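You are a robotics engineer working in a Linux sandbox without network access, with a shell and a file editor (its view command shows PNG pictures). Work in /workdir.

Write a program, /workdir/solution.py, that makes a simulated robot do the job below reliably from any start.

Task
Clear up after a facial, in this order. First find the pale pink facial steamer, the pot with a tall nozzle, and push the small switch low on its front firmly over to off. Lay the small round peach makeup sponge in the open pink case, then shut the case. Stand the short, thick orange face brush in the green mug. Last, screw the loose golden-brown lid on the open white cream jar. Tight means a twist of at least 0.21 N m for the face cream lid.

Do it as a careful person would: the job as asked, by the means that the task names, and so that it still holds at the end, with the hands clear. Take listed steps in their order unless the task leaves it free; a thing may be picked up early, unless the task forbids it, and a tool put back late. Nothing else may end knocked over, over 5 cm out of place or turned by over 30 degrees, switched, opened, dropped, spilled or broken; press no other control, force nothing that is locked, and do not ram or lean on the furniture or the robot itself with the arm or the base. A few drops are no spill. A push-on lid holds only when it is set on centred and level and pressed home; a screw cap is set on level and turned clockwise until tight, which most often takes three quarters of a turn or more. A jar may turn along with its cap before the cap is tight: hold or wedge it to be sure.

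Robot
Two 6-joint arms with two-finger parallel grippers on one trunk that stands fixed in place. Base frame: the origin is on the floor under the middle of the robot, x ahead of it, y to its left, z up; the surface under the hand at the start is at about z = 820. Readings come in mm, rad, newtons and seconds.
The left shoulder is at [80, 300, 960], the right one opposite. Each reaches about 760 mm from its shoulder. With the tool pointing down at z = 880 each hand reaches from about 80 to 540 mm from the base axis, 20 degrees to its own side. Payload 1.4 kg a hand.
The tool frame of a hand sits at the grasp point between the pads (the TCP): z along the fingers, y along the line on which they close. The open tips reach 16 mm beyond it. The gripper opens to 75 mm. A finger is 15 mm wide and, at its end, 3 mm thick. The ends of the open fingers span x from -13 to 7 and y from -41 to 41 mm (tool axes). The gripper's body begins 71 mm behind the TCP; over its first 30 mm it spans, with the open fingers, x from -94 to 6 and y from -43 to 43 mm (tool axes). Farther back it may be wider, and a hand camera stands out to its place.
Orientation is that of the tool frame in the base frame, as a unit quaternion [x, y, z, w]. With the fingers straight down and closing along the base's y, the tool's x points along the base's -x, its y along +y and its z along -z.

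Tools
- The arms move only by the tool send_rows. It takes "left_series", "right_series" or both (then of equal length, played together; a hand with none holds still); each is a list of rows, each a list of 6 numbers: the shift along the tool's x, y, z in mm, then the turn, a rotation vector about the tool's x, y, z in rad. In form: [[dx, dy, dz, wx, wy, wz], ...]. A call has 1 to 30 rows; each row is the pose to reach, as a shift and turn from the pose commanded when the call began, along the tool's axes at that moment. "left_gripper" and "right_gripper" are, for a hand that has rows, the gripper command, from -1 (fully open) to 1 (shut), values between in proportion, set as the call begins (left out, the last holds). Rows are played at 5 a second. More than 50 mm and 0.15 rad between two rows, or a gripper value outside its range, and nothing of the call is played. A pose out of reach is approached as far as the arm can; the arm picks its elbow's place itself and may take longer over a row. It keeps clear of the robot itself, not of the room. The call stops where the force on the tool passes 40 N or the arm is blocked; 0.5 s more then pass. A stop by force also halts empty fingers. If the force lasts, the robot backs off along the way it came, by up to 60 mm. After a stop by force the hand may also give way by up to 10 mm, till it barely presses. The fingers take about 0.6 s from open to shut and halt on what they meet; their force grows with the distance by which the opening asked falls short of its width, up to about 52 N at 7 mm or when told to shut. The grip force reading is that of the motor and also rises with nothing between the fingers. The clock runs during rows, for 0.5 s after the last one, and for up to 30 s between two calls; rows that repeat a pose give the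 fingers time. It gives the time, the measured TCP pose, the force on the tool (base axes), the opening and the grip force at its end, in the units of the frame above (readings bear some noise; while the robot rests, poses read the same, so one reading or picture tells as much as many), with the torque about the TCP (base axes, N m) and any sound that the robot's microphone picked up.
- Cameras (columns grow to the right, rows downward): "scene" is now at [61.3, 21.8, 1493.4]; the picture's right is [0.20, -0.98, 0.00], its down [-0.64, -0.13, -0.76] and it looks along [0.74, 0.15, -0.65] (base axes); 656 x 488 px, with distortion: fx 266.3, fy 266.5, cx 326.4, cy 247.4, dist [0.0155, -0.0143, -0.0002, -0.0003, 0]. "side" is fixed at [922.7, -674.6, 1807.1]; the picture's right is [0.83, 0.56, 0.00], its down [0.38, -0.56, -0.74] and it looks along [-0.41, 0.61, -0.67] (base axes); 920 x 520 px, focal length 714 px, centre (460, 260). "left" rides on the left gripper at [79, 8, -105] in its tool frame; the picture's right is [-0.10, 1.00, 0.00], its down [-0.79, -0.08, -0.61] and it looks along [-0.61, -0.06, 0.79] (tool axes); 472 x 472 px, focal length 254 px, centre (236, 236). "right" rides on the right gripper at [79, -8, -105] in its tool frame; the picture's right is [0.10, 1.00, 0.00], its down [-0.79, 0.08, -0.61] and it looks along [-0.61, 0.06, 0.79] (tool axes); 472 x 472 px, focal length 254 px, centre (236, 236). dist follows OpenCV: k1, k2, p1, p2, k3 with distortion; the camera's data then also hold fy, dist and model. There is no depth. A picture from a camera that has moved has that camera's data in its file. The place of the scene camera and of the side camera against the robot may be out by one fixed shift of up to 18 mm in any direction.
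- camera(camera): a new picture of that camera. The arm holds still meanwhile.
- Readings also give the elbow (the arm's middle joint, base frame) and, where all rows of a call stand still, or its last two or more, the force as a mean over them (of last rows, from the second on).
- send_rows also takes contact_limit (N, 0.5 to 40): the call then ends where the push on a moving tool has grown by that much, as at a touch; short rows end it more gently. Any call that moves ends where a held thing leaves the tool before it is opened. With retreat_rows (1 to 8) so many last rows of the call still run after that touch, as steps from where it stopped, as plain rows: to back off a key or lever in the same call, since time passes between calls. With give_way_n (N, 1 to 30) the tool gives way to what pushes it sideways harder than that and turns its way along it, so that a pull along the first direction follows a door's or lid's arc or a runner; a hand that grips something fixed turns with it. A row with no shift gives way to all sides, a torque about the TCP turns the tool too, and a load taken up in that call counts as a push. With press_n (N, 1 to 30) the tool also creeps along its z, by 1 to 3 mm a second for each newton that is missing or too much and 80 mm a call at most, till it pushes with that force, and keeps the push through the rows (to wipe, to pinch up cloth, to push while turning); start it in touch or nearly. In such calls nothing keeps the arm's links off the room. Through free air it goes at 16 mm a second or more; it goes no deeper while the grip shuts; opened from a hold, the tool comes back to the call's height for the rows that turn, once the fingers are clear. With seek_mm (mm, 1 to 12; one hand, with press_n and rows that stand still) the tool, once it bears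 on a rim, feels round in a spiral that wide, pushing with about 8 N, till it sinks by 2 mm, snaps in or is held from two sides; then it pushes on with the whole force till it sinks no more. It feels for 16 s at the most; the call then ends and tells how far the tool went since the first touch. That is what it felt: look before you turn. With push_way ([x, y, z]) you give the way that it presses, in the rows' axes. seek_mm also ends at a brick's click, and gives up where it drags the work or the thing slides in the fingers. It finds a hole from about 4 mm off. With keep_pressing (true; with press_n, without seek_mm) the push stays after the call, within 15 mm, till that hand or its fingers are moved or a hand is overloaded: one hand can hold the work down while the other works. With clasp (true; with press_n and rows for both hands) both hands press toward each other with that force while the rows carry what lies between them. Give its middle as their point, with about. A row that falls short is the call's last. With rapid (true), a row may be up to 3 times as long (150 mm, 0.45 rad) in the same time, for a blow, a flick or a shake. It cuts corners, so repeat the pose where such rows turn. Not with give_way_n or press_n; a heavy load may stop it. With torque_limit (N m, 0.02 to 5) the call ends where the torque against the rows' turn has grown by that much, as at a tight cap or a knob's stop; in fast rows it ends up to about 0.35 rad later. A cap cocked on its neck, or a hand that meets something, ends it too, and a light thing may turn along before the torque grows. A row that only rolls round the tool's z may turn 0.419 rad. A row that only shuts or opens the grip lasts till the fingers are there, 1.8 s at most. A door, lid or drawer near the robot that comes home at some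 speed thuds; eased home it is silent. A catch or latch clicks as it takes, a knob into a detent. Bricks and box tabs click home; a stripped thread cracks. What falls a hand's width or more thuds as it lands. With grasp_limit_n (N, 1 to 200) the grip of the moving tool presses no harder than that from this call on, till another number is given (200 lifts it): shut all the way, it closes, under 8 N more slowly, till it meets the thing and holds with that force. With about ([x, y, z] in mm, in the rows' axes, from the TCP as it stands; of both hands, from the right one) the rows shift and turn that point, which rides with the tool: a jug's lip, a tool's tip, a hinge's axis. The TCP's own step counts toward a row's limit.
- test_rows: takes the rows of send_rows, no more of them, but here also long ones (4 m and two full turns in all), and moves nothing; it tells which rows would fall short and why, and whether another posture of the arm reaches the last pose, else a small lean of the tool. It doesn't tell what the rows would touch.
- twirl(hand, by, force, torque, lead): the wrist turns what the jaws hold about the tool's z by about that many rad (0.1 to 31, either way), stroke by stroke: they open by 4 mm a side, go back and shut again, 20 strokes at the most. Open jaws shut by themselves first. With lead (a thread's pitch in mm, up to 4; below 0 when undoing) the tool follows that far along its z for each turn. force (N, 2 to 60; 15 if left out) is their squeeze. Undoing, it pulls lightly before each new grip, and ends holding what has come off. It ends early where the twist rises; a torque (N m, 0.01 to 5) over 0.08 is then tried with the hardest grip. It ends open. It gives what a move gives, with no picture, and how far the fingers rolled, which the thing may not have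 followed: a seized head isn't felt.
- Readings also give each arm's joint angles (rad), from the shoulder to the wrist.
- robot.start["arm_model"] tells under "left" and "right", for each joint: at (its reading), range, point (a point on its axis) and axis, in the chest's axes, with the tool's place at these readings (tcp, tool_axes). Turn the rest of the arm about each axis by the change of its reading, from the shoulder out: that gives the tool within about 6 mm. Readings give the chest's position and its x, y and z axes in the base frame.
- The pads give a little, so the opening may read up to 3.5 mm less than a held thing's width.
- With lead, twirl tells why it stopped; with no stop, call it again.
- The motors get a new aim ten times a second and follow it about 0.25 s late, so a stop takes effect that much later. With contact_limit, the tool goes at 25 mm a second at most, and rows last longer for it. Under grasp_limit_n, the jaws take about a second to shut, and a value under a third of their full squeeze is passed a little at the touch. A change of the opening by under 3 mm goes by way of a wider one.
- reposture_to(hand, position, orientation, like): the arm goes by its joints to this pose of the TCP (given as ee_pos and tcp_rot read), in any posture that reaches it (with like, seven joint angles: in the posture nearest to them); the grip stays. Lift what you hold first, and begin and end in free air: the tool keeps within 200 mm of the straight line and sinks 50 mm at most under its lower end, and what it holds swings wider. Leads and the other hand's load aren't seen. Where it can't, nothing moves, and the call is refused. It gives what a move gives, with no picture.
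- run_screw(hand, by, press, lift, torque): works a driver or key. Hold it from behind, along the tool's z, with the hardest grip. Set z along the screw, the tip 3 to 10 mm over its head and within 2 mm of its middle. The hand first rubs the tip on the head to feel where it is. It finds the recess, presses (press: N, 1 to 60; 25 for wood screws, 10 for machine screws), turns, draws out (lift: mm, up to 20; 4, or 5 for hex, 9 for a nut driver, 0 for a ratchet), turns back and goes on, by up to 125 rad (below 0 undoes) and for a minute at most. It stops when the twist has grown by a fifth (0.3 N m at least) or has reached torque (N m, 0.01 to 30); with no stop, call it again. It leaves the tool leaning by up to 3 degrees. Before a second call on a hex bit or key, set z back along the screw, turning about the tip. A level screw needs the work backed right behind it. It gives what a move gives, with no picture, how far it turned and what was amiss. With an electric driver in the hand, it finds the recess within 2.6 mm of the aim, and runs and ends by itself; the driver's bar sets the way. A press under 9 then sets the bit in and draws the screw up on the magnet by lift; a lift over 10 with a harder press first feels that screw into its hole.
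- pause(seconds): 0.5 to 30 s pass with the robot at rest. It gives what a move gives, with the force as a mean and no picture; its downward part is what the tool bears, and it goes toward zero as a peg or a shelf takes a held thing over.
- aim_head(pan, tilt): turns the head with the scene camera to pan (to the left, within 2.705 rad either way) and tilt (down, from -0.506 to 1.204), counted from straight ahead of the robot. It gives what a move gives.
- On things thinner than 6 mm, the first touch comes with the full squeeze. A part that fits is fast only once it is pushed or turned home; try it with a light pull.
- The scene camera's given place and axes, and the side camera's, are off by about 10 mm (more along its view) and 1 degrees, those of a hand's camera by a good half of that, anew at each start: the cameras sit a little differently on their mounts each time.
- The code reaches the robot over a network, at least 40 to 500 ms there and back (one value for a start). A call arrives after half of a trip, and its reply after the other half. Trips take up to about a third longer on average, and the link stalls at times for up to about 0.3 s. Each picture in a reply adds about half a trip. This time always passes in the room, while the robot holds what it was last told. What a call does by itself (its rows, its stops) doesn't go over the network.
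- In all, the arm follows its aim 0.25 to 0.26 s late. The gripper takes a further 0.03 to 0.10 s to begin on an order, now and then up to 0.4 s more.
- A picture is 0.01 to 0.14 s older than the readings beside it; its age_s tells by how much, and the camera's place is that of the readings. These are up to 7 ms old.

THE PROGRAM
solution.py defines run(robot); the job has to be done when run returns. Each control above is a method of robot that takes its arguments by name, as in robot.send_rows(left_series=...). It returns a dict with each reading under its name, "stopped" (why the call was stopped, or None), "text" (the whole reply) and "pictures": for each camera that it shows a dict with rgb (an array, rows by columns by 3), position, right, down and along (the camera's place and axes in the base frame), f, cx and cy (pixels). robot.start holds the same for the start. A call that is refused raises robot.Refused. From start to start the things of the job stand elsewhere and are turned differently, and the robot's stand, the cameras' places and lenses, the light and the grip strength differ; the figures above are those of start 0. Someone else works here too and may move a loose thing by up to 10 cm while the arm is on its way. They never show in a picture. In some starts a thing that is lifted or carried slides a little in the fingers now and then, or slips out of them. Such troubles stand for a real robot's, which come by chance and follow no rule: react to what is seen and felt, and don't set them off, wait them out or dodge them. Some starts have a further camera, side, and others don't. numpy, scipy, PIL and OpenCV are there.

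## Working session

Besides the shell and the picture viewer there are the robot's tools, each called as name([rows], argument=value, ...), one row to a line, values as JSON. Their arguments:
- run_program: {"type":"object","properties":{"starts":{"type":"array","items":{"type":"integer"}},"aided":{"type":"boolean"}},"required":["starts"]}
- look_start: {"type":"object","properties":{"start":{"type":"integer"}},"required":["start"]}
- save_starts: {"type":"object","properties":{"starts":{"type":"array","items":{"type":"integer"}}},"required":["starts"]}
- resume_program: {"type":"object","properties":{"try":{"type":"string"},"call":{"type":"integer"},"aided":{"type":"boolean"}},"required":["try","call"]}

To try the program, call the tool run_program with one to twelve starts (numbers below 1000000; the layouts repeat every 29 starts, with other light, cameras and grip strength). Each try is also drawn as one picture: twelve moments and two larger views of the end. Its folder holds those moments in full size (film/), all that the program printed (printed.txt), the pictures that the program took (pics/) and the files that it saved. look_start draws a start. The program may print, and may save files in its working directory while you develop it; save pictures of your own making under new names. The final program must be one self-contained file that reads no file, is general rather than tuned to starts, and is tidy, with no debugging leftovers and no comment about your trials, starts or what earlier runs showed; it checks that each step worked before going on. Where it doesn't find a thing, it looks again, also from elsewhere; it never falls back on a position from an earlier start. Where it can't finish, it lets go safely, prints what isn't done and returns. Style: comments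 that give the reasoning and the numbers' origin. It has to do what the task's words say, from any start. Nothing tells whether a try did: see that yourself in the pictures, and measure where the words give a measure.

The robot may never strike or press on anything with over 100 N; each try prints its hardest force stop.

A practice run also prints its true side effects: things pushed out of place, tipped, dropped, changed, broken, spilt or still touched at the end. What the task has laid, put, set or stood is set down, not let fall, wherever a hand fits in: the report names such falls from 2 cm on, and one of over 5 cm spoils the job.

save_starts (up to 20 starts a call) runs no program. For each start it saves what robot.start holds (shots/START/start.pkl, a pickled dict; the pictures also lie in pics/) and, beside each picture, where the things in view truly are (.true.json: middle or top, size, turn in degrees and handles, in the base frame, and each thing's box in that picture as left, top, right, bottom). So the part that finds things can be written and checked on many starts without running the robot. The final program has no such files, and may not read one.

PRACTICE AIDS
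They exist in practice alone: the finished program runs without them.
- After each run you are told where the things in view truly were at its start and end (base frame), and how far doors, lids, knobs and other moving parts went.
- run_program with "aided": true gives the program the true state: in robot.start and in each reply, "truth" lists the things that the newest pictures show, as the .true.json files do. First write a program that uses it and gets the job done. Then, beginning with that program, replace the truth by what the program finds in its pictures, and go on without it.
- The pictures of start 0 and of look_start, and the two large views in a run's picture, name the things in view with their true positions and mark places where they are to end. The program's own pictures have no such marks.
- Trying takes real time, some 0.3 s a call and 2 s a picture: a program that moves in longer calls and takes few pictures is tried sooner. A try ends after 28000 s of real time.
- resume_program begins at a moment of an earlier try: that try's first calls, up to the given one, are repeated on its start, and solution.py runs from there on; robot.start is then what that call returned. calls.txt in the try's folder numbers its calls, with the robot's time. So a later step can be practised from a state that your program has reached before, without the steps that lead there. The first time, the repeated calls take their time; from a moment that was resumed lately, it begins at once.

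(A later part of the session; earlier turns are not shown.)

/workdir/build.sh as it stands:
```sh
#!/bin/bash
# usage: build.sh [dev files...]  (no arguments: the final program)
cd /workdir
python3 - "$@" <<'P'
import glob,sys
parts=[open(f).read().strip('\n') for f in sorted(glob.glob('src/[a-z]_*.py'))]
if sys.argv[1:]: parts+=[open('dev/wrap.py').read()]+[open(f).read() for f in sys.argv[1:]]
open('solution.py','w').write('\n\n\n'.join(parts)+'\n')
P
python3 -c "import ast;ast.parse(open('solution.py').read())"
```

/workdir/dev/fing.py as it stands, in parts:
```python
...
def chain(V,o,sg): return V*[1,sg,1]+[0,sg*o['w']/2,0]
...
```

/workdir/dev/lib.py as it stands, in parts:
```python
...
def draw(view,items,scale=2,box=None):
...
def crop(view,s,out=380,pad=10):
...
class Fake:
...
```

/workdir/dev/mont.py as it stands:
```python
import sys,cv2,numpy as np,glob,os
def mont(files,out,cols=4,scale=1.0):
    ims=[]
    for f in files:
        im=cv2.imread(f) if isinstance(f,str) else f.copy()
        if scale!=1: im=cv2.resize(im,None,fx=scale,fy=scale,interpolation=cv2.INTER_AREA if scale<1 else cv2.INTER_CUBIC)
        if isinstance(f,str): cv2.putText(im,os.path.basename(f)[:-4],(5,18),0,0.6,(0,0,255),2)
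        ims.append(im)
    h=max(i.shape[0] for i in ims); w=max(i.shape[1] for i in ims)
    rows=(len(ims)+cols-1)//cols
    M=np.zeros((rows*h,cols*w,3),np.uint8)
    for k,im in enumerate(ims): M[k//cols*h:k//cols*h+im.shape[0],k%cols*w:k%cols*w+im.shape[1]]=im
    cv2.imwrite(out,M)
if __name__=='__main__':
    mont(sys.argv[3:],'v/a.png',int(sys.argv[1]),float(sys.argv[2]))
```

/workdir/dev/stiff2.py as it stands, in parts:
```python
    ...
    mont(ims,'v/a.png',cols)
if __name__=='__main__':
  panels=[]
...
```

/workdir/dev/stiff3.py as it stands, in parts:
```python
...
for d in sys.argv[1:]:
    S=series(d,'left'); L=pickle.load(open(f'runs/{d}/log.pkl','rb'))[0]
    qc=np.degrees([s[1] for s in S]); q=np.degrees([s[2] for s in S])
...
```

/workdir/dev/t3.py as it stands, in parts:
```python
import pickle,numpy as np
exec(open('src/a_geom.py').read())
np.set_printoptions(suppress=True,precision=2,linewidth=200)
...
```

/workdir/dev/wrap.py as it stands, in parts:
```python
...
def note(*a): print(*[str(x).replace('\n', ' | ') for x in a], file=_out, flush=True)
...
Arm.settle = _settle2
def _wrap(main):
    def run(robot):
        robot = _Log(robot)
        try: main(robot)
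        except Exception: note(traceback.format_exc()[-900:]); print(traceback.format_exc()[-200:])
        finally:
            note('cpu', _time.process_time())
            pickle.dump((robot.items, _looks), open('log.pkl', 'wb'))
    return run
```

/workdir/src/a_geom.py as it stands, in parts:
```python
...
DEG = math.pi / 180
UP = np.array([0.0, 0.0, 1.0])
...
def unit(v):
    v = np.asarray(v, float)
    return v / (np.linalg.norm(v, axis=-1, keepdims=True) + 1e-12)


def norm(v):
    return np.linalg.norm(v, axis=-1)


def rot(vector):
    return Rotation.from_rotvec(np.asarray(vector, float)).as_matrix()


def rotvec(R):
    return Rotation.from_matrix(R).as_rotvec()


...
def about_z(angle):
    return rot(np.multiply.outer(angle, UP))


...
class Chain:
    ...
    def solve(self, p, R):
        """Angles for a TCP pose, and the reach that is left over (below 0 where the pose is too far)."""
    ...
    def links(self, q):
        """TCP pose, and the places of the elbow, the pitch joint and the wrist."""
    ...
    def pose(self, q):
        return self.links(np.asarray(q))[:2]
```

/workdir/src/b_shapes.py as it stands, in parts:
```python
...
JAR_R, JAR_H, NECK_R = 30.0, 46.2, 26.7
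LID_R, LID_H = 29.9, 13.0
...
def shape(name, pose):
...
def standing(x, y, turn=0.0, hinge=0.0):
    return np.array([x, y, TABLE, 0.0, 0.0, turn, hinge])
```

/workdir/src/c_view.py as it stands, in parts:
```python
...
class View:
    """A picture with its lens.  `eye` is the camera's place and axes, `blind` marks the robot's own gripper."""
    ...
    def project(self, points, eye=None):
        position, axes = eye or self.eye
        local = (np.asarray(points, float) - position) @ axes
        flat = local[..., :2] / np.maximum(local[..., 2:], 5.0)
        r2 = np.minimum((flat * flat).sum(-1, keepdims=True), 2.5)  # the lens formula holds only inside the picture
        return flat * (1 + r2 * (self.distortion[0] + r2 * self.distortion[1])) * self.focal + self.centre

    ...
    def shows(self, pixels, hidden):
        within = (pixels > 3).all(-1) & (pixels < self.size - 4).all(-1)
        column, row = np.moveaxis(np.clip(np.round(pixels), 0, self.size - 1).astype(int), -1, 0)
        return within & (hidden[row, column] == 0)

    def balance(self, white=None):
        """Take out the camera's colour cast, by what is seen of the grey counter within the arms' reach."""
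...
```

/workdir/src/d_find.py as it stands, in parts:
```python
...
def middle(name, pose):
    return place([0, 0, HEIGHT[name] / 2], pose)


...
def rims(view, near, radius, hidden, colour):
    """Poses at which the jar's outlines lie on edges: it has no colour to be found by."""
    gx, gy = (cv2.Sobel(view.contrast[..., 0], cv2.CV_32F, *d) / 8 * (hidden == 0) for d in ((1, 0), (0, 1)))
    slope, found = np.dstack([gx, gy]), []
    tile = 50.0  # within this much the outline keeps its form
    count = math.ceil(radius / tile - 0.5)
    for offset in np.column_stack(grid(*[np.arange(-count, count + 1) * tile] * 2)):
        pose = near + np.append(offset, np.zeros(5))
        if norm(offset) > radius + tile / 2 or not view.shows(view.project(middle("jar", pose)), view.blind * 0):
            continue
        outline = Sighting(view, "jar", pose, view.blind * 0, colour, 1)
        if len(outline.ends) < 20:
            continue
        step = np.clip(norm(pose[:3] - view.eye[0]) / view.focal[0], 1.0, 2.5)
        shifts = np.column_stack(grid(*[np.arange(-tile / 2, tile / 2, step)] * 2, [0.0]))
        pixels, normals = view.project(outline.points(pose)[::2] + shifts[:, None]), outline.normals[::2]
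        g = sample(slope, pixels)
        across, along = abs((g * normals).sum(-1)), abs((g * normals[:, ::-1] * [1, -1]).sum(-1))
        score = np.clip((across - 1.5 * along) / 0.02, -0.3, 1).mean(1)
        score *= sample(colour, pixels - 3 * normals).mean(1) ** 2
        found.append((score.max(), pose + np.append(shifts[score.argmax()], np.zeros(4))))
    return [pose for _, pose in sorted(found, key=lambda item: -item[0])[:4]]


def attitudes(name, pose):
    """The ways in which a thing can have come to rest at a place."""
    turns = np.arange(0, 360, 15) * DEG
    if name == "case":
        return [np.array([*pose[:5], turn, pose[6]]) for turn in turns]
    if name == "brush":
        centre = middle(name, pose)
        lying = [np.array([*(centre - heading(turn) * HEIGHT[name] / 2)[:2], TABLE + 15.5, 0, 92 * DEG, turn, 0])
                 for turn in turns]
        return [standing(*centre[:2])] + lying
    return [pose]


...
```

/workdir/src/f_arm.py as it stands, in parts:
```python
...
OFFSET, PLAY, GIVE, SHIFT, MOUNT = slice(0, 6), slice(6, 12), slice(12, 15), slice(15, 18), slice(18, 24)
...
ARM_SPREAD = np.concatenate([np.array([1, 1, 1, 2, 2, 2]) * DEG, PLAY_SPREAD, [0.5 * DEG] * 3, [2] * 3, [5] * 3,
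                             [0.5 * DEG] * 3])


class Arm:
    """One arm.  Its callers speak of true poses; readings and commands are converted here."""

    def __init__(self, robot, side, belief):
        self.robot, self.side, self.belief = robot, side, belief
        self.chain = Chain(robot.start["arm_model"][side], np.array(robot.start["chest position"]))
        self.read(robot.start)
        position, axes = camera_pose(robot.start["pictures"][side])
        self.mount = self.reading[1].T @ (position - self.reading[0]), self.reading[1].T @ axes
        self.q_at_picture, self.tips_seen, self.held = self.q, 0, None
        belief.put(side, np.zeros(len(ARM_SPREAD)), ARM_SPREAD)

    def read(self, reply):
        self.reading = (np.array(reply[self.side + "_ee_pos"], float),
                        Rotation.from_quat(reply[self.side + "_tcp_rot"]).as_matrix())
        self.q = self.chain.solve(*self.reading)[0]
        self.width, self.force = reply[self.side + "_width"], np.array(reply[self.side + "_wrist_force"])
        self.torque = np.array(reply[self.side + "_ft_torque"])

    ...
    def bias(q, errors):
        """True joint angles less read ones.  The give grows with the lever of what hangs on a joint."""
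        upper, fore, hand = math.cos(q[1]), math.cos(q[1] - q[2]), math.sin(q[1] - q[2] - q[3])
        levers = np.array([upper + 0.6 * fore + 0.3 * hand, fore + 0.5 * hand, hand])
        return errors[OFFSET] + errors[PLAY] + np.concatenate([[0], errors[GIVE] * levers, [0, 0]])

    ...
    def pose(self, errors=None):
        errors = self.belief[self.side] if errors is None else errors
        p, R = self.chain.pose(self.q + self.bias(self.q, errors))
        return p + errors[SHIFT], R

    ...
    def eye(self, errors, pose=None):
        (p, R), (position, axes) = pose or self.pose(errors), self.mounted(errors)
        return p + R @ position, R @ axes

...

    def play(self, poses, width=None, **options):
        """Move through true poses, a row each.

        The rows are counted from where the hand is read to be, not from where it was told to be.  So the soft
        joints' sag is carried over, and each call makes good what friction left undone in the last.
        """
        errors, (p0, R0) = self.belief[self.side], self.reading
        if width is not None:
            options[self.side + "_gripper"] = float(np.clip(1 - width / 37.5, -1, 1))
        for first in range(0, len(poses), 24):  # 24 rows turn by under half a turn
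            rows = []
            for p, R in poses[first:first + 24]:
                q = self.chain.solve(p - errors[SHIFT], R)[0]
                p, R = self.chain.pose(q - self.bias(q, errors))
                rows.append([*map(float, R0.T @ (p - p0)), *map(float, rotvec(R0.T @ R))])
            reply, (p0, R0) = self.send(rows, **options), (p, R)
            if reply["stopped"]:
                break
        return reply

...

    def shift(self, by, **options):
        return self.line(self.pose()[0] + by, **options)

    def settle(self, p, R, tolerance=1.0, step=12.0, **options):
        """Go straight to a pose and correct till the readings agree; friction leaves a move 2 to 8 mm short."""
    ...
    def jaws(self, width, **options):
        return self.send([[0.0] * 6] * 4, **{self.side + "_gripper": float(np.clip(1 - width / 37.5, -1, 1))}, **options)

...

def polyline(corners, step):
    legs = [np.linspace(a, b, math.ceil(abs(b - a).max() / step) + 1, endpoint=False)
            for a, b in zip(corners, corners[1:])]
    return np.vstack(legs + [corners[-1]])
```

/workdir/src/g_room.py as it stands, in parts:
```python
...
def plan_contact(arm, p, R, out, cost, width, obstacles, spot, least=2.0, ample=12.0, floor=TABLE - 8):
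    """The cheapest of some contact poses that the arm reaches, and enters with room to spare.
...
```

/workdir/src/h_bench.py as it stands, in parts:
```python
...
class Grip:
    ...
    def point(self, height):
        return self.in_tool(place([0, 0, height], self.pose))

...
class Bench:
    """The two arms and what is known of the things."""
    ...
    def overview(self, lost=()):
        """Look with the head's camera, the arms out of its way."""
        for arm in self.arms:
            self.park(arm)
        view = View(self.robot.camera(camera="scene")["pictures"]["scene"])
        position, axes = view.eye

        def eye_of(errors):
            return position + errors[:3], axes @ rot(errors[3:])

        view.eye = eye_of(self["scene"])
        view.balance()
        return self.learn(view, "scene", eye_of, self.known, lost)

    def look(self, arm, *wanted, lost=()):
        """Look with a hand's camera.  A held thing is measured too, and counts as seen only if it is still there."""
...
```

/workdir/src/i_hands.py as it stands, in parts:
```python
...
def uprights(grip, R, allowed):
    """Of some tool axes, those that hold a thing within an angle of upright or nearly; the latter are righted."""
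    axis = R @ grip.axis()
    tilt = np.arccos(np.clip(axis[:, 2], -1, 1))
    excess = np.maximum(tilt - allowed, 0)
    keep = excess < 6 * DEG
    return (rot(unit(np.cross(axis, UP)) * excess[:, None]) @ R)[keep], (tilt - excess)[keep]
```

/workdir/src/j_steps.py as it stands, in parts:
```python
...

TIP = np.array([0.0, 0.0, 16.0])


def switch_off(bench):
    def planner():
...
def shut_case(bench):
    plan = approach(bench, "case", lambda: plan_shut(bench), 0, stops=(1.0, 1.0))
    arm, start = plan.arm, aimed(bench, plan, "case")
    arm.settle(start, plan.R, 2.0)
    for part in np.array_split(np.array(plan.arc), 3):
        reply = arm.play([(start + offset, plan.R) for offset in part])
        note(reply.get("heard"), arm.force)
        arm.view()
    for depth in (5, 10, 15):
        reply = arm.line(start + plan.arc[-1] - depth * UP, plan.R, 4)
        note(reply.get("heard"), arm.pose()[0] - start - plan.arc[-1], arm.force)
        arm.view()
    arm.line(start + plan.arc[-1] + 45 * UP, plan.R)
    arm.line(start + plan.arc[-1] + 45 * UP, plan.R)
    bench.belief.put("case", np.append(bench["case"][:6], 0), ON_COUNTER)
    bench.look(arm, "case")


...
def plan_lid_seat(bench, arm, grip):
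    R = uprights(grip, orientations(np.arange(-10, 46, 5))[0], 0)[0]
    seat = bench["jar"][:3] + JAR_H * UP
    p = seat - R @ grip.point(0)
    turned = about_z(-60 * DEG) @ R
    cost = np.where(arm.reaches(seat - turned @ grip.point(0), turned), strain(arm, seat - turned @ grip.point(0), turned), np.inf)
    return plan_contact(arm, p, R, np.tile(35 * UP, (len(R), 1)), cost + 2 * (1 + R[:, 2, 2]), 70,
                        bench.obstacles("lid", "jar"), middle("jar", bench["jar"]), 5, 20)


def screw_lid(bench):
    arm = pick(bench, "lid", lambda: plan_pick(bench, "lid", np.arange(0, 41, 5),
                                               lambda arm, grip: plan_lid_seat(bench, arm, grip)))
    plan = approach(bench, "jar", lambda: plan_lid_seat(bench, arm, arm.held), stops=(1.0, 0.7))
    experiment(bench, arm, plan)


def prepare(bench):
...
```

```bash
cd /workdir && python3 - <<'P'
s=open('src/a_geom.py').read()
s=s.replace('''        return self.links(np.asarray(q))[:2]
''','''        return self.links(np.asarray(q))[:2]

    def torques(self, q, point, force):
        """The joint torques (N m) with which a point of the tool exerts a force."""
        p, R = self.pose(np.vstack([q, q + 1e-5 * np.eye(6)]))
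        spots = p + R @ point
        return (spots[1:] - spots[0]) @ force / 1e-5 / 1000
''')
open('src/a_geom.py','w').write(s)
s=open('src/f_arm.py').read()
s=s.replace('''                             [0.5 * DEG] * 3])
''','''                             [0.5 * DEG] * 3])
# Each joint is a spring to its aim, with dry friction.  The springs (N m a radian) were measured by pressing on
# the counter, the lead that an aim needs to move its joint by small steps to and fro.
STIFFNESS = np.array([80.0, 80, 80, 10, 10, 10])
STICTION = np.array([0.12, 0.6, 0.3, 0.25, 0.2, 0.2]) * DEG
TIP = np.array([0.0, 0.0, 16.0])
''')
s=s.replace("self.q_at_picture, self.tips_seen, self.held = self.q, 0, None","self.aim, self.q_at_picture, self.tips_seen, self.held = self.q, self.q, 0, None")
a=s.index('    def play('); b=s.index('    def shift(')
s=s[:a]+'''    def play(self, poses, width=None, push=None, at=TIP):
        """Move through true poses, a row each.

        Each joint's aim leads by its friction.  With `push` it leads also by as much as bends the joint's spring
        till the tool's point `at` exerts that force (one force, or one for each row).
        """
        errors, aims = self.belief[self.side], []
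        goals = [self.chain.solve(p - errors[SHIFT], R)[0] for p, R in poses]
        goals = [q - self.bias(q, errors) for q in goals]
        if push is None:
            last, lead, forces = self.q, np.clip(self.aim - self.q, -STICTION, STICTION), np.zeros((len(goals), 3))
        else:
            last, lead, forces = goals[0], np.zeros(6), np.broadcast_to(push, (len(goals), 3))
        for goal, force in zip(goals, forces):
            moves = abs(goal - last) > 0.06 * DEG
            last, lead = np.where(moves, goal, last), np.where(moves, STICTION * np.sign(goal - last), lead)
            aims.append(goal + lead + self.chain.torques(goal, at, force) / STIFFNESS)
        reply = self.send(aims + aims[-1:] * 2, width)  # two rows at rest let the arm catch up before it is read
        if push is None:  # what is still missing is friction or sag, and the next move makes it good
            self.aim = self.q + np.clip(self.aim - self.q, -STICTION, STICTION)
        return reply

    def send(self, aims, width=None, **options):
        """Send joint aims as rows, which count from the last aim.  The reply's "heard" holds all sounds."""
        if width is not None:
            options[self.side + "_gripper"] = float(np.clip(1 - width / 37.5, -1, 1))
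        rows, heard = [self.aim], ""
        for aim in aims:
            p, R = self.chain.pose([rows[-1], aim])
            count = math.ceil(max(norm(p[1] - p[0]) / 42, norm(rotvec(R[1] @ R[0].T)) / 0.125, 1))
            rows += list(np.linspace(rows[-1], aim, count + 1)[1:])
        for first in range(0, len(rows) - 1, 24):  # 24 rows turn by under half a turn
            p, R = self.chain.pose(rows[first:first + 25])
            series = np.hstack([(p[1:] - p[0]) @ R[0], rotvec(R[0].T @ R[1:])]).tolist()
            reply = self.robot.send_rows(**{self.side + "_series": series}, **options)
            self.read(reply)
            self.aim = self.q if reply["stopped"] else rows[first + len(series)]
            heard += str(reply.get("heard") or "")
            if reply["stopped"]:
                break
        return {**reply, "heard": heard}

    def line(self, p, R=None, step=20.0, **options):
        return self.play(between(self.pose(), (p, self.pose()[1] if R is None else R), step), **options)

'''+s[b:]
s=s.replace('''        return self.send([[0.0] * 6] * 4, **{self.side + "_gripper": float(np.clip(1 - width / 37.5, -1, 1))}, **options)''','''        return self.send([self.aim] * 4, width, **options)''')
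s=s.replace('''def polyline(''','''def between(start, end, step):
    """Evenly spaced poses from one (left out) to another."""
    (p0, R0), (p, R) = start, end
    turn = rotvec(R @ R0.T)
    count = math.ceil(max(norm(p - p0) / step, norm(turn) / 0.1, 1))
    return [(p0 + t * (p - p0), rot(t * turn) @ R0) for t in np.arange(1, count + 1) / count]


def polyline(''')
open('src/f_arm.py','w').write(s)
s=open('src/j_steps.py').read()
s=s.replace('''TIP = np.array([0.0, 0.0, 16.0])


''','')
open('src/j_steps.py','w').write(s)
s=open('src/d_find.py').read()
s=s.replace('''        return [standing(*centre[:2])] + lying''','''        return lying if abs(pose[4]) > 1 else [pose]''')
open('src/d_find.py','w').write(s)
s=open('dev/wrap.py').read()
s=s.replace("def _wrap(main):",'''def truth_of(robot, *names):
    for nm, k, r in robot.items[::-1]:
        if 'truth' in r:
            T = {t['name']: t for t in r['truth'] if 'centre' in t}
            return [(T[k]['centre'], T[k].get('yaw'), T[k].get('tilt')) if k in T else None for k in names]
def _wrap(main):''')
open('dev/wrap.py','w').write(s)
P
cat > dev/e1.py <<'P'
def experiment(bench, arm, plan):
    grip = arm.held; foot = grip.point(0)
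    level = uprights(grip, plan.R[None], 0)[0][0]
    tipped = level @ rot([0, -8 * DEG, 0]); outward = unit(-level[:, 0] * [1, 1, 0])
    def at(R, back, height): return bench["jar"][:3] + (JAR_H + height) * UP - back * outward - R @ foot, R
    def tell(r, tag):
        p, R = arm.pose(); T = truth_of(bench.robot, 'face cream lid', 'face cream jar')
        note(tag, p + R @ foot - bench['jar'][:3], 'F', np.array(r.get('left_mean force', arm.force)), 'Tz', arm.torque[2], 'e6', np.degrees(arm.aim - arm.q)[5].round(1), 'w', arm.width, r['stopped'] or '', r['heard'], T, T and all(T) and round((T[0][1] - T[1][1]) % 360))
    tell(arm.settle(*at(tipped, 4, 9)), 'hover')
    way = [at(tipped, 4, 9), at(tipped, 4, 0), at(tipped, -3, -3), at(level, -1, -7)]
    for a, b, f in zip(way, way[1:], (1, 2, 2)):
        tell(arm.play(between(a, b, 2), push=-f * UP, at=foot), 'insert')
    p, R = arm.pose()
    tell(arm.play([(p, R)] * 3, push=-8 * UP, at=foot), 'press')
    tell(arm.play([(p, R)] * 3, push=-1 * UP, at=foot), 'ease')
    bench.look(arm, "jar")
    centre = arm.pose()[0] + arm.pose()[1] @ foot
    R0 = level
    def turned(a): R = about_z(-a * DEG) @ R0; return centre - R @ foot, R
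    start = 0
    for stroke, N in enumerate((10, 10, 20, 20, 26, 26, 26)):
        tell(arm.play([turned(start)] * 4, push=np.outer([.25, .5, .75, 1], -N * UP), at=foot), f'-- load {N}')
        for a in np.linspace(start, 60, 4)[:-1]:
            tell(arm.play([turned(b) for b in np.linspace(a, a + (60 - start) / 3, 7)], push=-N * UP, at=foot), 'turn')
        tell(arm.play([turned(60)] * 4, push=np.outer([.7, .4, .1, 0], -N * UP), at=foot), 'unload')
        p, R = arm.pose(); centre[:2] = (p + R @ foot)[:2]
        arm.jaws(72); start = -20
        arm.play([turned(a) for a in np.linspace(60, start, 14)]); arm.settle(*turned(start))
        tell(arm.jaws(0, grasp_limit_n=50), 'shut'); bench.look(arm)
        if arm.width < 56: break
        p, R = arm.pose(); foot = grip.point(0); centre = p + R @ foot
    arm.jaws(75); arm.held = None; arm.shift(60 * UP); bench.look(arm)

def main(robot):
    bench = Bench(robot)
    prepare(bench)
    for step in (stand_brush, screw_lid):
        note('=====', step.__name__)
        try: step(bench)
        except Trouble: note(traceback.format_exc()[-300:])
run = _wrap(main)
P
./build.sh dev/e1.py
```

```text
(no output)
```

run_program(starts=[0], aided=true)

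```text
start 0: the program ran to its end; ended at 78 s after 49 calls; force stops 0; side effects: cab jar1/cap is still touched; picture: runs/013_start0/film.png
truly, at the start (base frame, mm): steamer switch middle [726.0, 165.0, 836.0], turned to 9.0 degrees (shut -9.0, open 9.0); makeup sponge middle [610.0, 30.0, 834.0]; travel soap case top [507.0, -102.0, 823.0], turned -140.0 degrees; travel soap case lid middle [533.0, -133.0, 892.0], turned to 100.0 degrees (shut 0.0, open 140.0); silicone face brush middle [509.0, 258.0, 879.0], turned -180.0 degrees; mint mug top [508.0, 537.0, 824.0], turned 56.0 degrees; face cream jar middle [417.0, 175.0, 843.0], turned 44.0 degrees; electric toothbrush middle [419.0, -380.0, 840.0], turned -90.0 degrees; mouthwash bottle middle [450.0, -450.0, 904.0], turned -90.0 degrees; mouthwash cap middle [450.0, -450.0, 982.0], turned -90.0 degrees; electric toothbrush middle [429.0, -495.0, 840.0], turned -90.0 degrees; face cream lid middle [470.0, 90.0, 826.0], turned -90.0 degrees; travel soap case middle [507.0, -102.0, 838.0], turned -140.0 degrees; tooth mug middle [517.0, 550.0, 869.0], turned 56.0 degrees; nail polish cap middle [650.0, -200.0, 858.0], turned -90.0 degrees; folded glasses middle [650.0, 420.0, 841.0], turned -85.0 degrees
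truly, at the end (base frame, mm): steamer switch middle [726.0, 165.0, 836.0], turned to 9.0 degrees (shut -9.0, open 9.0); makeup sponge middle [610.0, 30.0, 834.0]; travel soap case top [507.0, -102.0, 823.0], turned -140.0 degrees; travel soap case lid middle [533.0, -133.0, 892.0], turned to 100.0 degrees (shut 0.0, open 140.0); silicone face brush middle [503.0, 535.0, 883.0], turned -150.0 degrees; mint mug top [508.0, 537.0, 824.0], turned 56.0 degrees; face cream jar middle [417.0, 175.0, 843.0], turned 44.0 degrees; face cream lid middle [415.0, 174.0, 899.0], turned -60.0 degrees; travel soap case middle [507.0, -102.0, 838.0], turned -140.0 degrees; folded glasses middle [650.0, 420.0, 841.0], turned -85.0 degrees; left bench drawer middle [560.0, 396.0, 669.0], slid to 0.0 (shut 0.0, open 400.0); tooth mug middle [517.0, 550.0, 869.0], turned 56.0 degrees; comb middle [765.0, 310.0, 822.0], turned -82.0 degrees; mouthwash cap middle [450.0, -450.0, 982.0], turned -90.0 degrees; mouthwash bottle middle [450.0, -450.0, 904.0], turned -90.0 degrees; facial steamer middle [814.0, 160.0, 927.0], turned -90.0 degrees
truly, parts that move: steamer switch turns from -9 (shut) to 9 (open) degrees: 9 at the start, 9 to 9 on the way, 9 at the end; travel soap case lid turns from 0 (shut) to 140 (open) degrees: 100 at the start, 100 to 100 on the way, 100 at the end; hand soap pump slides from 0 (shut) to 12 (open) mm: -0 at the start, -0 to -0 on the way, -0 at the end; left bench drawer slides from 0 (shut) to 400 (open) mm: 0 at the start, 0 to 0 on the way, 0 at the end; UV start key slides from 0 (shut) to 3 (open) mm: -0 at the start, -0 to -0 on the way, -0 at the end; ultrasonic start key slides from 0 (shut) to 3 (open) mm: -0 at the start, -0 to -0 on the way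, -0 at the end; middle bench drawer slides from 0 (shut) to 400 (open) mm: 0 at the start, 0 to 0 on the way, 0 at the end
```

```bash
cd /workdir && cat runs/013_start0/out.txt | sed 's/\.0\([],)]\)/\1/g' | cut -c1-200
```

```text
#3 travel left [ 360.  300. 1030.] q [ 0. 84. 73. -0. -0. -0.] lean 12
#5 travel right [ 360. -300. 1030.] q [-0. 84. 73. -0.  0.  0.] lean 12
#8 look scene  brush:0.80/1.00 case:0.98/0.93 jar:0.83/0.83 lid:0.92/1.00 mug:0.97/1.00 sponge:0.95/1.00 steamer:0.91/0.77
===== stand_brush
#8 travel left [480.4 266.3 970.5] q [ -6.  83.  92. -49.   4.   4.] lean 40
#11 look left ('brush',) brush:0.96/0.99/8.6 sponge:0.96/1.00/7.4 switch:0.57/0.56/12.4
#12 settle 1x [496.5 257.8 941.1] err [ 0.  -0.3  0.8] [ 0.1 -0.  -0.1] F [-2.   1.2  0.9]
#13 look left ('brush',) brush:0.96/0.97/0.6 sponge:0.97/1.00/0.6 switch:0.55/0.52/1.0
#15 settle 2x [504.9 257.3 925.1] err [-0.7  0.5 -1. ] [-0.1  0.   0.2] F [ 0.  -1.7  2.1]
#16 settle 1x [509.  257.3 917. ] err [-0.5 -0.3  0.4] [-0.  -0.1 -0.1] F [-1.3 -0.7  0.7]
#19 look left () brush:0.96/0.93 sponge:0.97/1.00/0.8 steamer:0.85/0.76/1.7 switch:-
    held [-4.2 -0.1  4.6] [-42.6  -1.2] w 19.8
#19 travel left [ 512.1  535.4 1035.7] q [ 27.  62.  50. -27.   2.   2.] lean 40
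#21 look left ('mug',) brush:0.96/0.83 mug:0.97/0.96/8.2
    held [-4.2 -0.4  2.8] [-42.8  -1.4] w 19.8
#23 settle 2x [ 505.7  530.3 1032.7] err [0.2 0.  1.4] [ 0.1 -0.4  0. ] F [-2.3 -1.  -0.9]
#24 look left ('mug',) brush:0.96/0.86 mug:0.98/0.93/0.5
    held [-4.  -0.5  2.9] [-42.7  -1.5] w 19.8
#25 settle 1x [505.5 529.8 946.4] err [-0.5  1.6 -0.3] [0.1 0.  0.1] F [0.5 0.2 1.6]
#26 settle 1x [505.5 529.8 924. ] err [0.5 0.5 0.6] [ 0.1 -0.1 -0.2] F [-0.1  0.6  2.1]
#30 look left ('mug',) mug:0.91/0.86/0.7
===== screw_lid
#30 travel left [466.3  89.5 897.7] q [-27.  45.  46. -11.  -0.  -2.] lean 10
#32 look left ('lid',) lid:0.97/1.00/5.3 sponge:0.96/1.00/6.0
#34 settle 2x [464.9  90.1 864.9] err [ 0.5  0.9 -0.6] [0.1 0.  0.3] F [ 3.1 -1.4  0. ]
#35 look left ('lid',) lid:0.98/1.00/0.7 sponge:0.97/0.94/0.8
#38 settle 3x [466.1  89.5 847. ] err [ 0.6 -0.1  0.9] [0.2 0.2 0.1] F [-1.4  1.4 -0.9]
#42 settle 4x [467.   89.  838.1] err [ 0.1  0.5 -0.4] [0.2 0.2 0.1] F [-1.7  0.7 -0.8]
#45 look left () lid:0.98/1.00 sponge:0.96/0.80/0.2
    held [-1.5 -0.  11.9] [-8.7  0.7] w 60.1
#45 travel left [413.1 172.1 919.8] q [-19.  65.  72. -16.   4.  19.] lean 9
#47 look left ('jar',) lid:0.98/1.00 jar:0.55/0.55/0.8
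    held [-1.5 -0.1 11.8] [-9.   0.7] w 60.1
#48 settle 1x [412.5 172.7 909.2] err [0.8 0.4 1.5] [-0.2 -0.2 -0.1] F [-0.1 -0.6  1.3]
#49 look left ('jar',) lid:0.98/1.00 jar:-
    held [-1.4 -0.1 11.6] [-8.7  0.6] w 60.1
ion.py", line 1442, in main |     try: step(bench) |          ~~~~^^^^^^^ |   File "solution.py", line 1324, in screw_lid |     plan = approach(bench, "jar", lambda: plan_lid_seat(bench, arm, arm.held
cpu 5.106588596
```

```bash
cd /workdir && cat > dev/show.py <<'P'
from lib import *
def load(d):
    items,looks=pickle.load(open(f'runs/{d}/log.pkl','rb')); return items,looks
def view_of(items,lk):
    r=items[lk['n']][2]; v=View(r['pictures'][lk['camera']]); v.eye=lk['eye']
    v.blind=np.unpackbits(lk['blind']).reshape(v.rgb.shape[:2]) if lk['blind'].size*8==v.blind.size else v.blind
    v.balance(); return v
if __name__=='__main__':
    items,looks=load(sys.argv[1]); ims=[]
    for lk in looks:
        if str(lk['n']) in sys.argv[3:] or len(sys.argv)==3:
            v=view_of(items,lk); n=sys.argv[2]
            if n=='all': im=draw(v,[Fake(k,p) for k,p in lk['belief'].items() if ((np.vstack(shape(k,p))-v.eye[0])@v.eye[1][:,2]).min()>10],1)
            else:
                if n not in lk['belief'] or not v.shows(v.project(middle(n,lk['belief'][n])),v.blind*0): continue
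                s=Fake(n,lk['belief'][n])
                for f in lk['found']:
                    if f[0]==n and f[1] is not None: s.pixels=f[4]; s.weight=np.ones(len(f[4]))
                im=crop(v,s,380,14)
            cv2.putText(im,str(lk['n']),(5,18),0,.6,(0,0,255),2); ims.append(im)
    mont(ims,'v/a.png',4)
P
python3 dev/show.py 013_start0 jar
```

```text
(no output)
```

View /workdir/v/a.png

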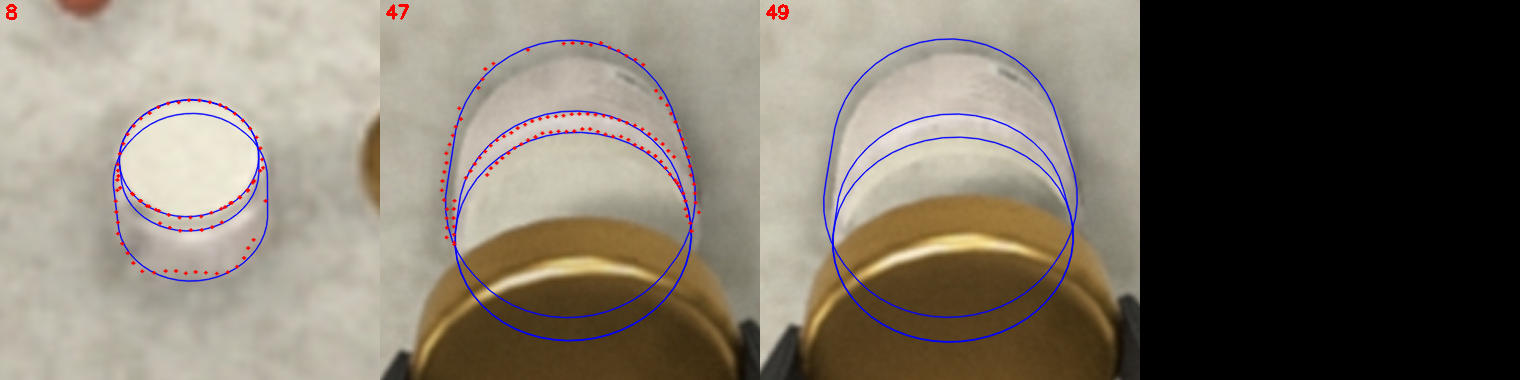

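```bash
cd /workdir && python3 - <<'P'
s=open('src/j_steps.py').read()
s=s.replace('''    return plan_contact(arm, p, R, np.tile(35 * UP, (len(R), 1)), cost + 2''','''    # The way in starts so far up and out that the camera sees the whole jar past the lid's near edge.
    outward, camera = unit(-R[:, :, 0] * [1, 1, 0]), R @ (arm.mount[0] - grip.point(0))
    slope = (norm(camera[:, :2]) - LID_R) / np.maximum(camera[:, 2], 1)
    out = 55 * UP + np.maximum(LID_R + NECK_R + 10 - 55 * slope, 0)[:, None] * outward
    return plan_contact(arm, p, R, out, cost + 2''').replace("stops=(1.0, 0.7))","stops=(1.0, 1.0))")
open('src/j_steps.py','w').write(s)
s=open('src/d_find.py').read()
s=s.replace('''        found.append((score.max(), pose + np.append(shifts[score.argmax()], np.zeros(4))))
''','''        for _ in range(3):  # its nested rings also match one another
            best = shifts[score.argmax()]
            found.append((score.max(), pose + np.append(best, np.zeros(4))))
            score[norm(shifts - best) < 3] = 0
''').replace("key=lambda item: -item[0])[:4]]","key=lambda item: -item[0])[:5]]")
open('src/d_find.py','w').write(s)
s=open('dev/e1.py').read()
s=s.replace("    tell(arm.settle(*at(tipped, 4, 9)), 'hover')","    arm.line(*at(tipped, 4, 25))\n    tell(arm.settle(*at(tipped, 4, 9)), 'hover')")
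open('dev/e1.py','w').write(s)
P
./build.sh dev/e1.py
```

```text
(no output)
```

run_program(starts=[0], aided=true)

```text
start 0: the program ran to its end; ended at 228 s after 132 calls; force stops 0; side effects: none; picture: runs/014_start0/film.png
truly, at the start (base frame, mm): steamer switch middle [726.0, 165.0, 836.0], turned to 9.0 degrees (shut -9.0, open 9.0); makeup sponge middle [610.0, 30.0, 834.0]; travel soap case top [507.0, -102.0, 823.0], turned -140.0 degrees; travel soap case lid middle [533.0, -133.0, 892.0], turned to 100.0 degrees (shut 0.0, open 140.0); silicone face brush middle [509.0, 258.0, 879.0], turned -180.0 degrees; mint mug top [508.0, 537.0, 824.0], turned 56.0 degrees; face cream jar middle [417.0, 175.0, 843.0], turned 44.0 degrees; electric toothbrush middle [419.0, -380.0, 840.0], turned -90.0 degrees; mouthwash bottle middle [450.0, -450.0, 904.0], turned -90.0 degrees; mouthwash cap middle [450.0, -450.0, 982.0], turned -90.0 degrees; electric toothbrush middle [429.0, -495.0, 840.0], turned -90.0 degrees; face cream lid middle [470.0, 90.0, 826.0], turned -90.0 degrees; travel soap case middle [507.0, -102.0, 838.0], turned -140.0 degrees; tooth mug middle [517.0, 550.0, 869.0], turned 56.0 degrees; nail polish cap middle [650.0, -200.0, 858.0], turned -90.0 degrees; folded glasses middle [650.0, 420.0, 841.0], turned -85.0 degrees
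truly, at the end (base frame, mm): steamer switch middle [726.0, 165.0, 836.0], turned to 9.0 degrees (shut -9.0, open 9.0); makeup sponge middle [610.0, 30.0, 834.0]; travel soap case top [507.0, -102.0, 823.0], turned -140.0 degrees; travel soap case lid middle [533.0, -133.0, 892.0], turned to 100.0 degrees (shut 0.0, open 140.0); silicone face brush middle [502.0, 536.0, 883.0], turned -150.0 degrees; mint mug top [508.0, 537.0, 824.0], turned 56.0 degrees; face cream jar middle [429.0, 158.0, 843.0], turned 31.0 degrees; face cream lid middle [429.0, 158.0, 864.0], turned 123.0 degrees; travel soap case middle [507.0, -102.0, 838.0], turned -140.0 degrees; folded glasses middle [650.0, 420.0, 841.0], turned -85.0 degrees; left bench drawer middle [560.0, 396.0, 669.0], slid to 0.0 (shut 0.0, open 400.0); mouthwash cap middle [450.0, -450.0, 982.0], turned -90.0 degrees; comb middle [765.0, 310.0, 822.0], turned -82.0 degrees; tooth mug middle [517.0, 550.0, 869.0], turned 56.0 degrees; mouthwash bottle middle [450.0, -450.0, 904.0], turned -90.0 degrees; facial steamer middle [814.0, 160.0, 927.0], turned -90.0 degrees
truly, parts that move: steamer switch turns from -9 (shut) to 9 (open) degrees: 9 at the start, 9 to 9 on the way, 9 at the end; travel soap case lid turns from 0 (shut) to 140 (open) degrees: 100 at the start, 100 to 100 on the way, 100 at the end; hand soap pump slides from 0 (shut) to 12 (open) mm: -0 at the start, -0 to -0 on the way, -0 at the end; left bench drawer slides from 0 (shut) to 400 (open) mm: 0 at the start, 0 to 0 on the way, 0 at the end; UV start key slides from 0 (shut) to 3 (open) mm: -0 at the start, -0 to -0 on the way, -0 at the end; ultrasonic start key slides from 0 (shut) to 3 (open) mm: -0 at the start, -0 to -0 on the way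, -0 at the end; middle bench drawer slides from 0 (shut) to 400 (open) mm: 0 at the start, 0 to 0 on the way, 0 at the end
```

```bash
cd /workdir && sed -n '/screw_lid/,$p' runs/014_start0/out.txt | sed 's/\.0\([],)]\)/\1/g' | cut -c1-200
```

```text
===== screw_lid
#31 travel left [460.3  91.4 896.9] q [-28.  52.  59. -22.  -1.  -2.] lean 15
#33 look left ('lid',) lid:0.98/1.00/4.6 sponge:0.96/1.00/5.1
#34 settle 1x [461.5  91.3 864.3] err [-0.4  0.5  0.4] [ 0.   0.2 -0.3] F [0.8 0.1 2. ]
#35 look left ('lid',) lid:0.98/1.00/1.1 sponge:0.96/0.99/1.6
#37 settle 2x [463.4  90.5 846.5] err [-0.1 -0.6 -1. ] [-0.   0.1  0.2] F [-0.5 -0.2  1.7]
#38 settle 1x [464.7  89.7 837.7] err [-0.2 -0.6 -0.6] [-0.   0.1  0. ] F [-0.8  0.3  2.8]
#41 look left () lid:0.99/1.00 sponge:0.97/1.00/0.2
    held [-1.1 -0.  11.1] [-13.9   0.5] w 60.1
#41 travel left [436.2 172.2 938.7] q [-19.  65.  69. -17.   5.  18.] lean 14
#43 look left ('jar',) lid:0.98/1.00 jar:0.89/0.89/0.3 switch:0.67/0.85/0.8
    held [-1.1 -0.  11. ] [-14.3   0.5] w 60.1
#44 settle 1x [436.3 172.5 938.7] err [-1.   0.5 -0.3] [0.1 0.2 0.2] F [ 4.5 -2.2  0.3]
#45 look left ('jar',) lid:0.98/1.00 jar:0.92/0.92/0.1 switch:0.68/0.85/0.2
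    held [-1.1 -0.1 11. ] [-14.3   0.4] w 60.1
#51 settle 5x [405.5 172.6 891.8] err [ 0.  -0.5  0.2] [ 0.1 -0.1 -0.2] F [ 0.5  0.5 -1.6]
hover [-4.  -0.5 55.4] F [-0.2  0.8 -2.7] Tz 0.0 e6 0.2 w 60.1   [([413, 176, 882], -60, 8), ([417, 175, 843], 44, 0)] 256
insert [-5.7  0.5 45.5] F [-0.1 -0.3  2.5] Tz 0.02 e6 0.3 w 60.1   [([411, 176, 873], -60, 7), ([417, 175, 843], 44, 0)] 256
insert [-2.5  0.3 43.6] F [-5.4  1.6  2.5] Tz 0.07 e6 -0.3 w 60.1   [([414, 175, 871], -60, 7), ([417, 175, 843], 44, 0)] 256
insert [ 2.4 -2.6 44.7] F [-5.   0.5  3.3] Tz 0.07 e6 -0.4 w 60.1   [([420, 172, 873], -60, 1), ([419, 173, 846], 45, 6)] 255
press [-4.  -1.4 38.2] F [-1.4  0.8  3.8] Tz 0.02 e6 -0.2 w 60.1   [([414, 174, 866], -60, 1), ([414, 174, 843], 43, 1)] 257
ease [-3.3 -1.5 39. ] F [-1.8  0.6 -1.3] Tz 0.03 e6 -0.2 w 60.1   [([415, 174, 866], -60, 1), ([414, 174, 844], 43, 1)] 257
#57 look left ('jar',) lid:0.98/1.00 jar:-
    held [-1.2 -0.1 11.3] [-13.9   0.5] w 60.1
-- load 10 [-4.6 -1.8 37.7] F [-1.8  1.3  7.2] Tz -0.02 e6 0.1 w 60.1   [([414, 174, 866], -60, 1), ([414, 174, 843], 43, 1)] 257
turn [-3.6 -2.4 37.8] F [ 0.9 -0.1  6.9] Tz 0.06 e6 -0.8 w 60.1   [([416, 174, 866], -79, 1), ([416, 174, 843], 39, 0)] 242
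turn [-3.2 -2.3 37.4] F [-1.8  0.6  7.8] Tz 0.13 e6 -0.3 w 60.1   [([416, 173, 865], -99, 0), ([416, 173, 843], 37, 0)] 224
turn [-2.7 -2.4 37.3] F [-3.2  0.8  8. ] Tz 0.07 e6 -0.9 w 60.1   [([416, 173, 865], -119, 1), ([416, 173, 843], 36, 0)] 205
unload [-2.2 -3.3 38.5] F [-0.2  0.9 -1.6] Tz 0.02 e6 -0.6 w 60.1   [([416, 173, 865], -119, 1), ([416, 173, 844], 36, 1)] 205
#65 settle 1x [409.8 168.  876.2] err [ 0.  -0.7 -0.3] [-0.   0.1  0.3] F [-3.7  1.2  0.2]
shut [-2.1 -4.4 38.5] F [-2.9  1.2  0. ] Tz 0.0 e6 -0.2 w 58.3   [([417, 171, 865], -119, 0), ([417, 171, 843], 36, 0)] 205
#67 look left () lid:0.98/1.00 sponge:0.96/1.00/0.4
    held [-1.9 -0.  12. ] [-14.    0.9] w 58.3
-- load 10 [-1.2 -3.8 36.9] F [ 1.5 -0.7 10.7] Tz 0.06 e6 -0.4 w 58.3   [([417, 171, 865], -119, 0), ([417, 171, 843], 36, 0)] 205
turn [-1.6 -4.6 36.5] F [ 3.6 -1.7  8.9] Tz 0.08 e6 -1.0 w 58.3   [([417, 171, 865], -145, 0), ([417, 171, 843], 36, 0)] 179
turn [-1.6 -3.6 36.3] F [ 1.1 -0.3  7.9] Tz 0.06 e6 -0.7 w 58.3   [([417, 171, 865], -172, 0), ([417, 171, 843], 35, 0)] 153
turn [-1.6 -3.9 35.7] F [-2.8  0.9  9.7] Tz 0.08 e6 -1.0 w 58.3   [([417, 171, 864], 161, 0), ([417, 171, 843], 35, 0)] 126
unload [-0.7 -4.2 37.2] F [-2.4  0.6 -1.2] Tz 0.05 e6 -0.7 w 58.3   [([417, 171, 864], 161, 0), ([417, 171, 843], 35, 0)] 126
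#75 settle 1x [410.2 166.9 875.9] err [-0.3  0.1  0.5] [0.1 0.1 0.3] F [-0.3 -0.3 -0.5]
shut [-1.1 -4.2 38.4] F [-0.1  0.4 -0.5] Tz 0.02 e6 -0.2 w 58.0   [([417, 171, 864], 161, 0), ([417, 171, 843], 35, 0)] 126
#77 look left () lid:0.98/1.00 sponge:0.96/0.99/0.4
    held [-2.4 -0.1 13. ] [-14.1   0.9] w 58.0
-- load 20 [-2.7 -4.6 34.8] F [ 3.1 -0.7 19.6] Tz -0.01 e6 -0.2 w 58.0   [([417, 171, 864], 161, 0), ([417, 171, 843], 35, 0)] 126
turn [-2.9 -3.5 34.3] F [ 0.6 -0.9 17.3] Tz 0.13 e6 -1.6 w 58.0   [([417, 171, 864], 136, 0), ([417, 171, 843], 35, 0)] 101
turn [-2.6 -4.1 34.5] F [ 0.2 -0.8 16.6] Tz 0.21 e6 -1.5 w 58.0   [([418, 170, 864], 109, 0), ([418, 170, 843], 14, 0)] 95
turn [-0.5 -4.7 33.9] F [-1.1 -0.2 18.5] Tz 0.2 e6 -1.6 w 58.0   [([420, 170, 864], 83, 0), ([420, 170, 843], -12, 0)] 95
unload [ 1.5 -5.2 36.7] F [ 1.6 -0.6  0.2] Tz 0.09 e6 -0.9 w 58.0   [([420, 170, 864], 82, 0), ([420, 170, 843], -13, 0)] 95
#85 settle 1x [411.4 165.9 876.3] err [-0.1 -0.3 -0.2] [0.2 0.5 0.3] F [-3.5  2.5 -1.1]
shut [ 1.5 -5.3 37. ] F [-3.4  1.8 -0. ] Tz -0.01 e6 -0.1 w 59.5   [([419, 170, 864], 82, 0), ([419, 170, 843], -13, 0)] 95
#87 look left () lid:0.98/1.00 sponge:0.96/0.99/0.4
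    held [-2.3 -0.1 13.5] [-14.    0.8] w 59.5
-- load 20 [ 1.  -4.7 34.8] F [ 0.4 -0.4 18. ] Tz 0.04 e6 -0.1 w 59.5   [([419, 170, 864], 82, 0), ([419, 170, 843], -13, 0)] 95
turn [-0.4 -4.  34.9] F [ 2.1 -0.9 17.7] Tz 0.23 e6 -1.4 w 59.5   [([419, 171, 864], 57, 0), ([419, 171, 843], -38, 0)] 95
turn [ 0.  -4.1 34.5] F [-1.4 -0.6 15.8] Tz 0.18 e6 -1.2 w 59.5   [([420, 170, 864], 30, 0), ([420, 170, 843], -65, 0)] 95
turn [ 2.4 -5.8 34.3] F [-2.4  0.2 16.9] Tz 0.23 e6 -1.4 w 59.5   [([422, 168, 864], 3, 0), ([422, 168, 843], -92, 0)] 95
unload [ 3.6 -4.8 37. ] F [-3.9  0.6 -1.7] Tz 0.03 e6 -0.2 w 59.5   [([421, 169, 864], 2, 0), ([421, 169, 843], -93, 0)] 95
#96 settle 2x [413.3 166.2 876.3] err [0.5 0.2 0.7] [-0.  -0.1  0.2] F [ 0.   0.2 -1.8]
shut [ 4.6 -4.8 38.1] F [ 2.  -0.9 -0.2] Tz 0.04 e6 -0.1 w 60.1   [([421, 169, 864], 2, 0), ([421, 169, 844], -93, 0)] 95
#98 look left () lid:0.98/1.00 sponge:0.96/1.00/0.4
    held [-1.8 -0.  14. ] [-14.2   0.6] w 60.1
-- load 26 [-0.4 -4.8 32.4] F [-1.3  0.4 23.1] Tz -0.03 e6 0.1 w 60.1   [([420, 169, 864], 2, 0), ([420, 169, 843], -93, 0)] 95
turn [-0.4 -4.9 32.3] F [ 1.9 -1.3 21.4] Tz 0.27 e6 -1.8 w 60.1   [([421, 169, 864], -23, 0), ([422, 169, 843], -114, 0)] 91
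turn [-1.8 -5.4 32.1] F [ 2.1 -1.1 21.9] Tz 0.23 e6 -1.7 w 60.1   [([421, 168, 864], -49, 0), ([421, 168, 843], -141, 0)] 92
turn [ 1.  -6.2 31.9] F [-1.1 -0.7 23.1] Tz 0.25 e6 -1.7 w 60.1   [([423, 167, 864], -76, 0), ([423, 167, 843], -168, 0)] 92
unload [ 5.3 -7.8 36.4] F [ 2.6 -1.   0.7] Tz 0.08 e6 -0.7 w 60.1   [([423, 167, 864], -77, 0), ([423, 167, 843], -169, 0)] 92
#106 settle 1x [415.3 163.4 877.3] err [-0.6 -0.4 -0. ] [0.  0.2 0.2] F [-0.8  0.8  1.3]
shut [ 4.8 -8.1 37.1] F [-1.3  0.7  1.2] Tz -0.02 e6 0.0 w 59.5   [([423, 167, 864], -77, 0), ([423, 167, 843], -169, 0)] 92
#108 look left () lid:0.98/1.00 sponge:0.96/0.98/0.3
    held [-2.4 -0.1 14.8] [-14.    0.4] w 59.5
-- load 26 [ 2.9 -5.9 32.1] F [-1.6 -0.  23.7] Tz 0.02 e6 -0.2 w 59.5   [([423, 167, 864], -77, 0), ([423, 167, 843], -169, 0)] 92
turn [ 2.9 -7.2 32.5] F [ 1.5 -1.3 23.1] Tz 0.24 e6 -1.9 w 59.5   [([424, 168, 864], -102, 0), ([424, 168, 843], 166, 0)] 92
turn [ 1.4 -7.4 32.3] F [-0.3 -0.6 21.9] Tz 0.27 e6 -2.2 w 59.5   [([423, 166, 864], -129, 0), ([423, 166, 843], 140, 0)] 91
turn [ 4.  -9.4 32. ] F [-1.2 -0.3 23.1] Tz 0.22 e6 -2.2 w 59.5   [([426, 164, 864], -155, 0), ([426, 164, 843], 113, 0)] 92
unload [  8.8 -10.4  36.9] F [ 1.5 -0.8 -1. ] Tz 0.05 e6 -0.9 w 59.5   [([426, 164, 864], -157, 0), ([426, 164, 843], 112, 0)] 91
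#117 settle 2x [417.9 160.6 877.4] err [-0.1  0.2 -0.4] [ 0.2 -0.  -0. ] F [ 3.5 -0.6 -0.2]
shut [  8.5 -10.   36.4] F [ 1.8 -0.5 -0.3] Tz -0.01 e6 -0.3 w 57.7   [([426, 165, 864], -158, 0), ([426, 165, 843], 111, 0)] 91
#119 look left () lid:0.98/1.00 sponge:0.97/1.00/0.3
    held [-2.5  0.  14.2] [-14.1   0.6] w 57.7
-- load 26 [ 4.4 -8.7 32.2] F [ 1.1 -0.1 23.2] Tz -0.02 e6 -0.0 w 57.7   [([426, 165, 864], -158, 0), ([426, 165, 843], 111, 0)] 91
turn [ 2.9 -9.7 32.3] F [ 0.5 -0.6 22.1] Tz 0.26 e6 -1.9 w 57.7   [([425, 165, 864], 177, 0), ([425, 165, 843], 86, 0)] 91
turn [ 3.6 -9.3 33.2] F [-0.7 -0.6 21.1] Tz 0.19 e6 -1.9 w 57.7   [([425, 164, 864], 151, 0), ([425, 164, 843], 59, 0)] 92
turn [  4.9 -10.7  32.1] F [ 0.4 -0.8 23.3] Tz 0.23 e6 -2.1 w 57.7   [([427, 163, 864], 124, 0), ([427, 163, 843], 33, 0)] 91
unload [  9.6 -11.7  36.8] F [ 2.2 -1.  -0. ] Tz 0.06 e6 -0.6 w 57.7   [([427, 162, 864], 123, 0), ([427, 162, 843], 31, 0)] 92
#127 settle 1x [418.6 159.2 877.1] err [-0.5 -0.3  0.5] [0.2 0.1 0.2] F [-3.9  1.5  0.7]
shut [  9.3 -12.1  37.4] F [-1.3  0.8  0.3] Tz 0.0 e6 -0.2 w 58.3   [([427, 163, 864], 123, 0), ([427, 163, 843], 31, 0)] 92
#129 look left () lid:0.98/1.00 sponge:0.96/0.96/0.2
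    held [-3.1 -0.2 15.2] [-14.    0.6] w 58.3
#132 look left () jar:- sponge:0.96/1.00/0.5 switch:0.66/0.74/0.6
cpu 6.38090073
```

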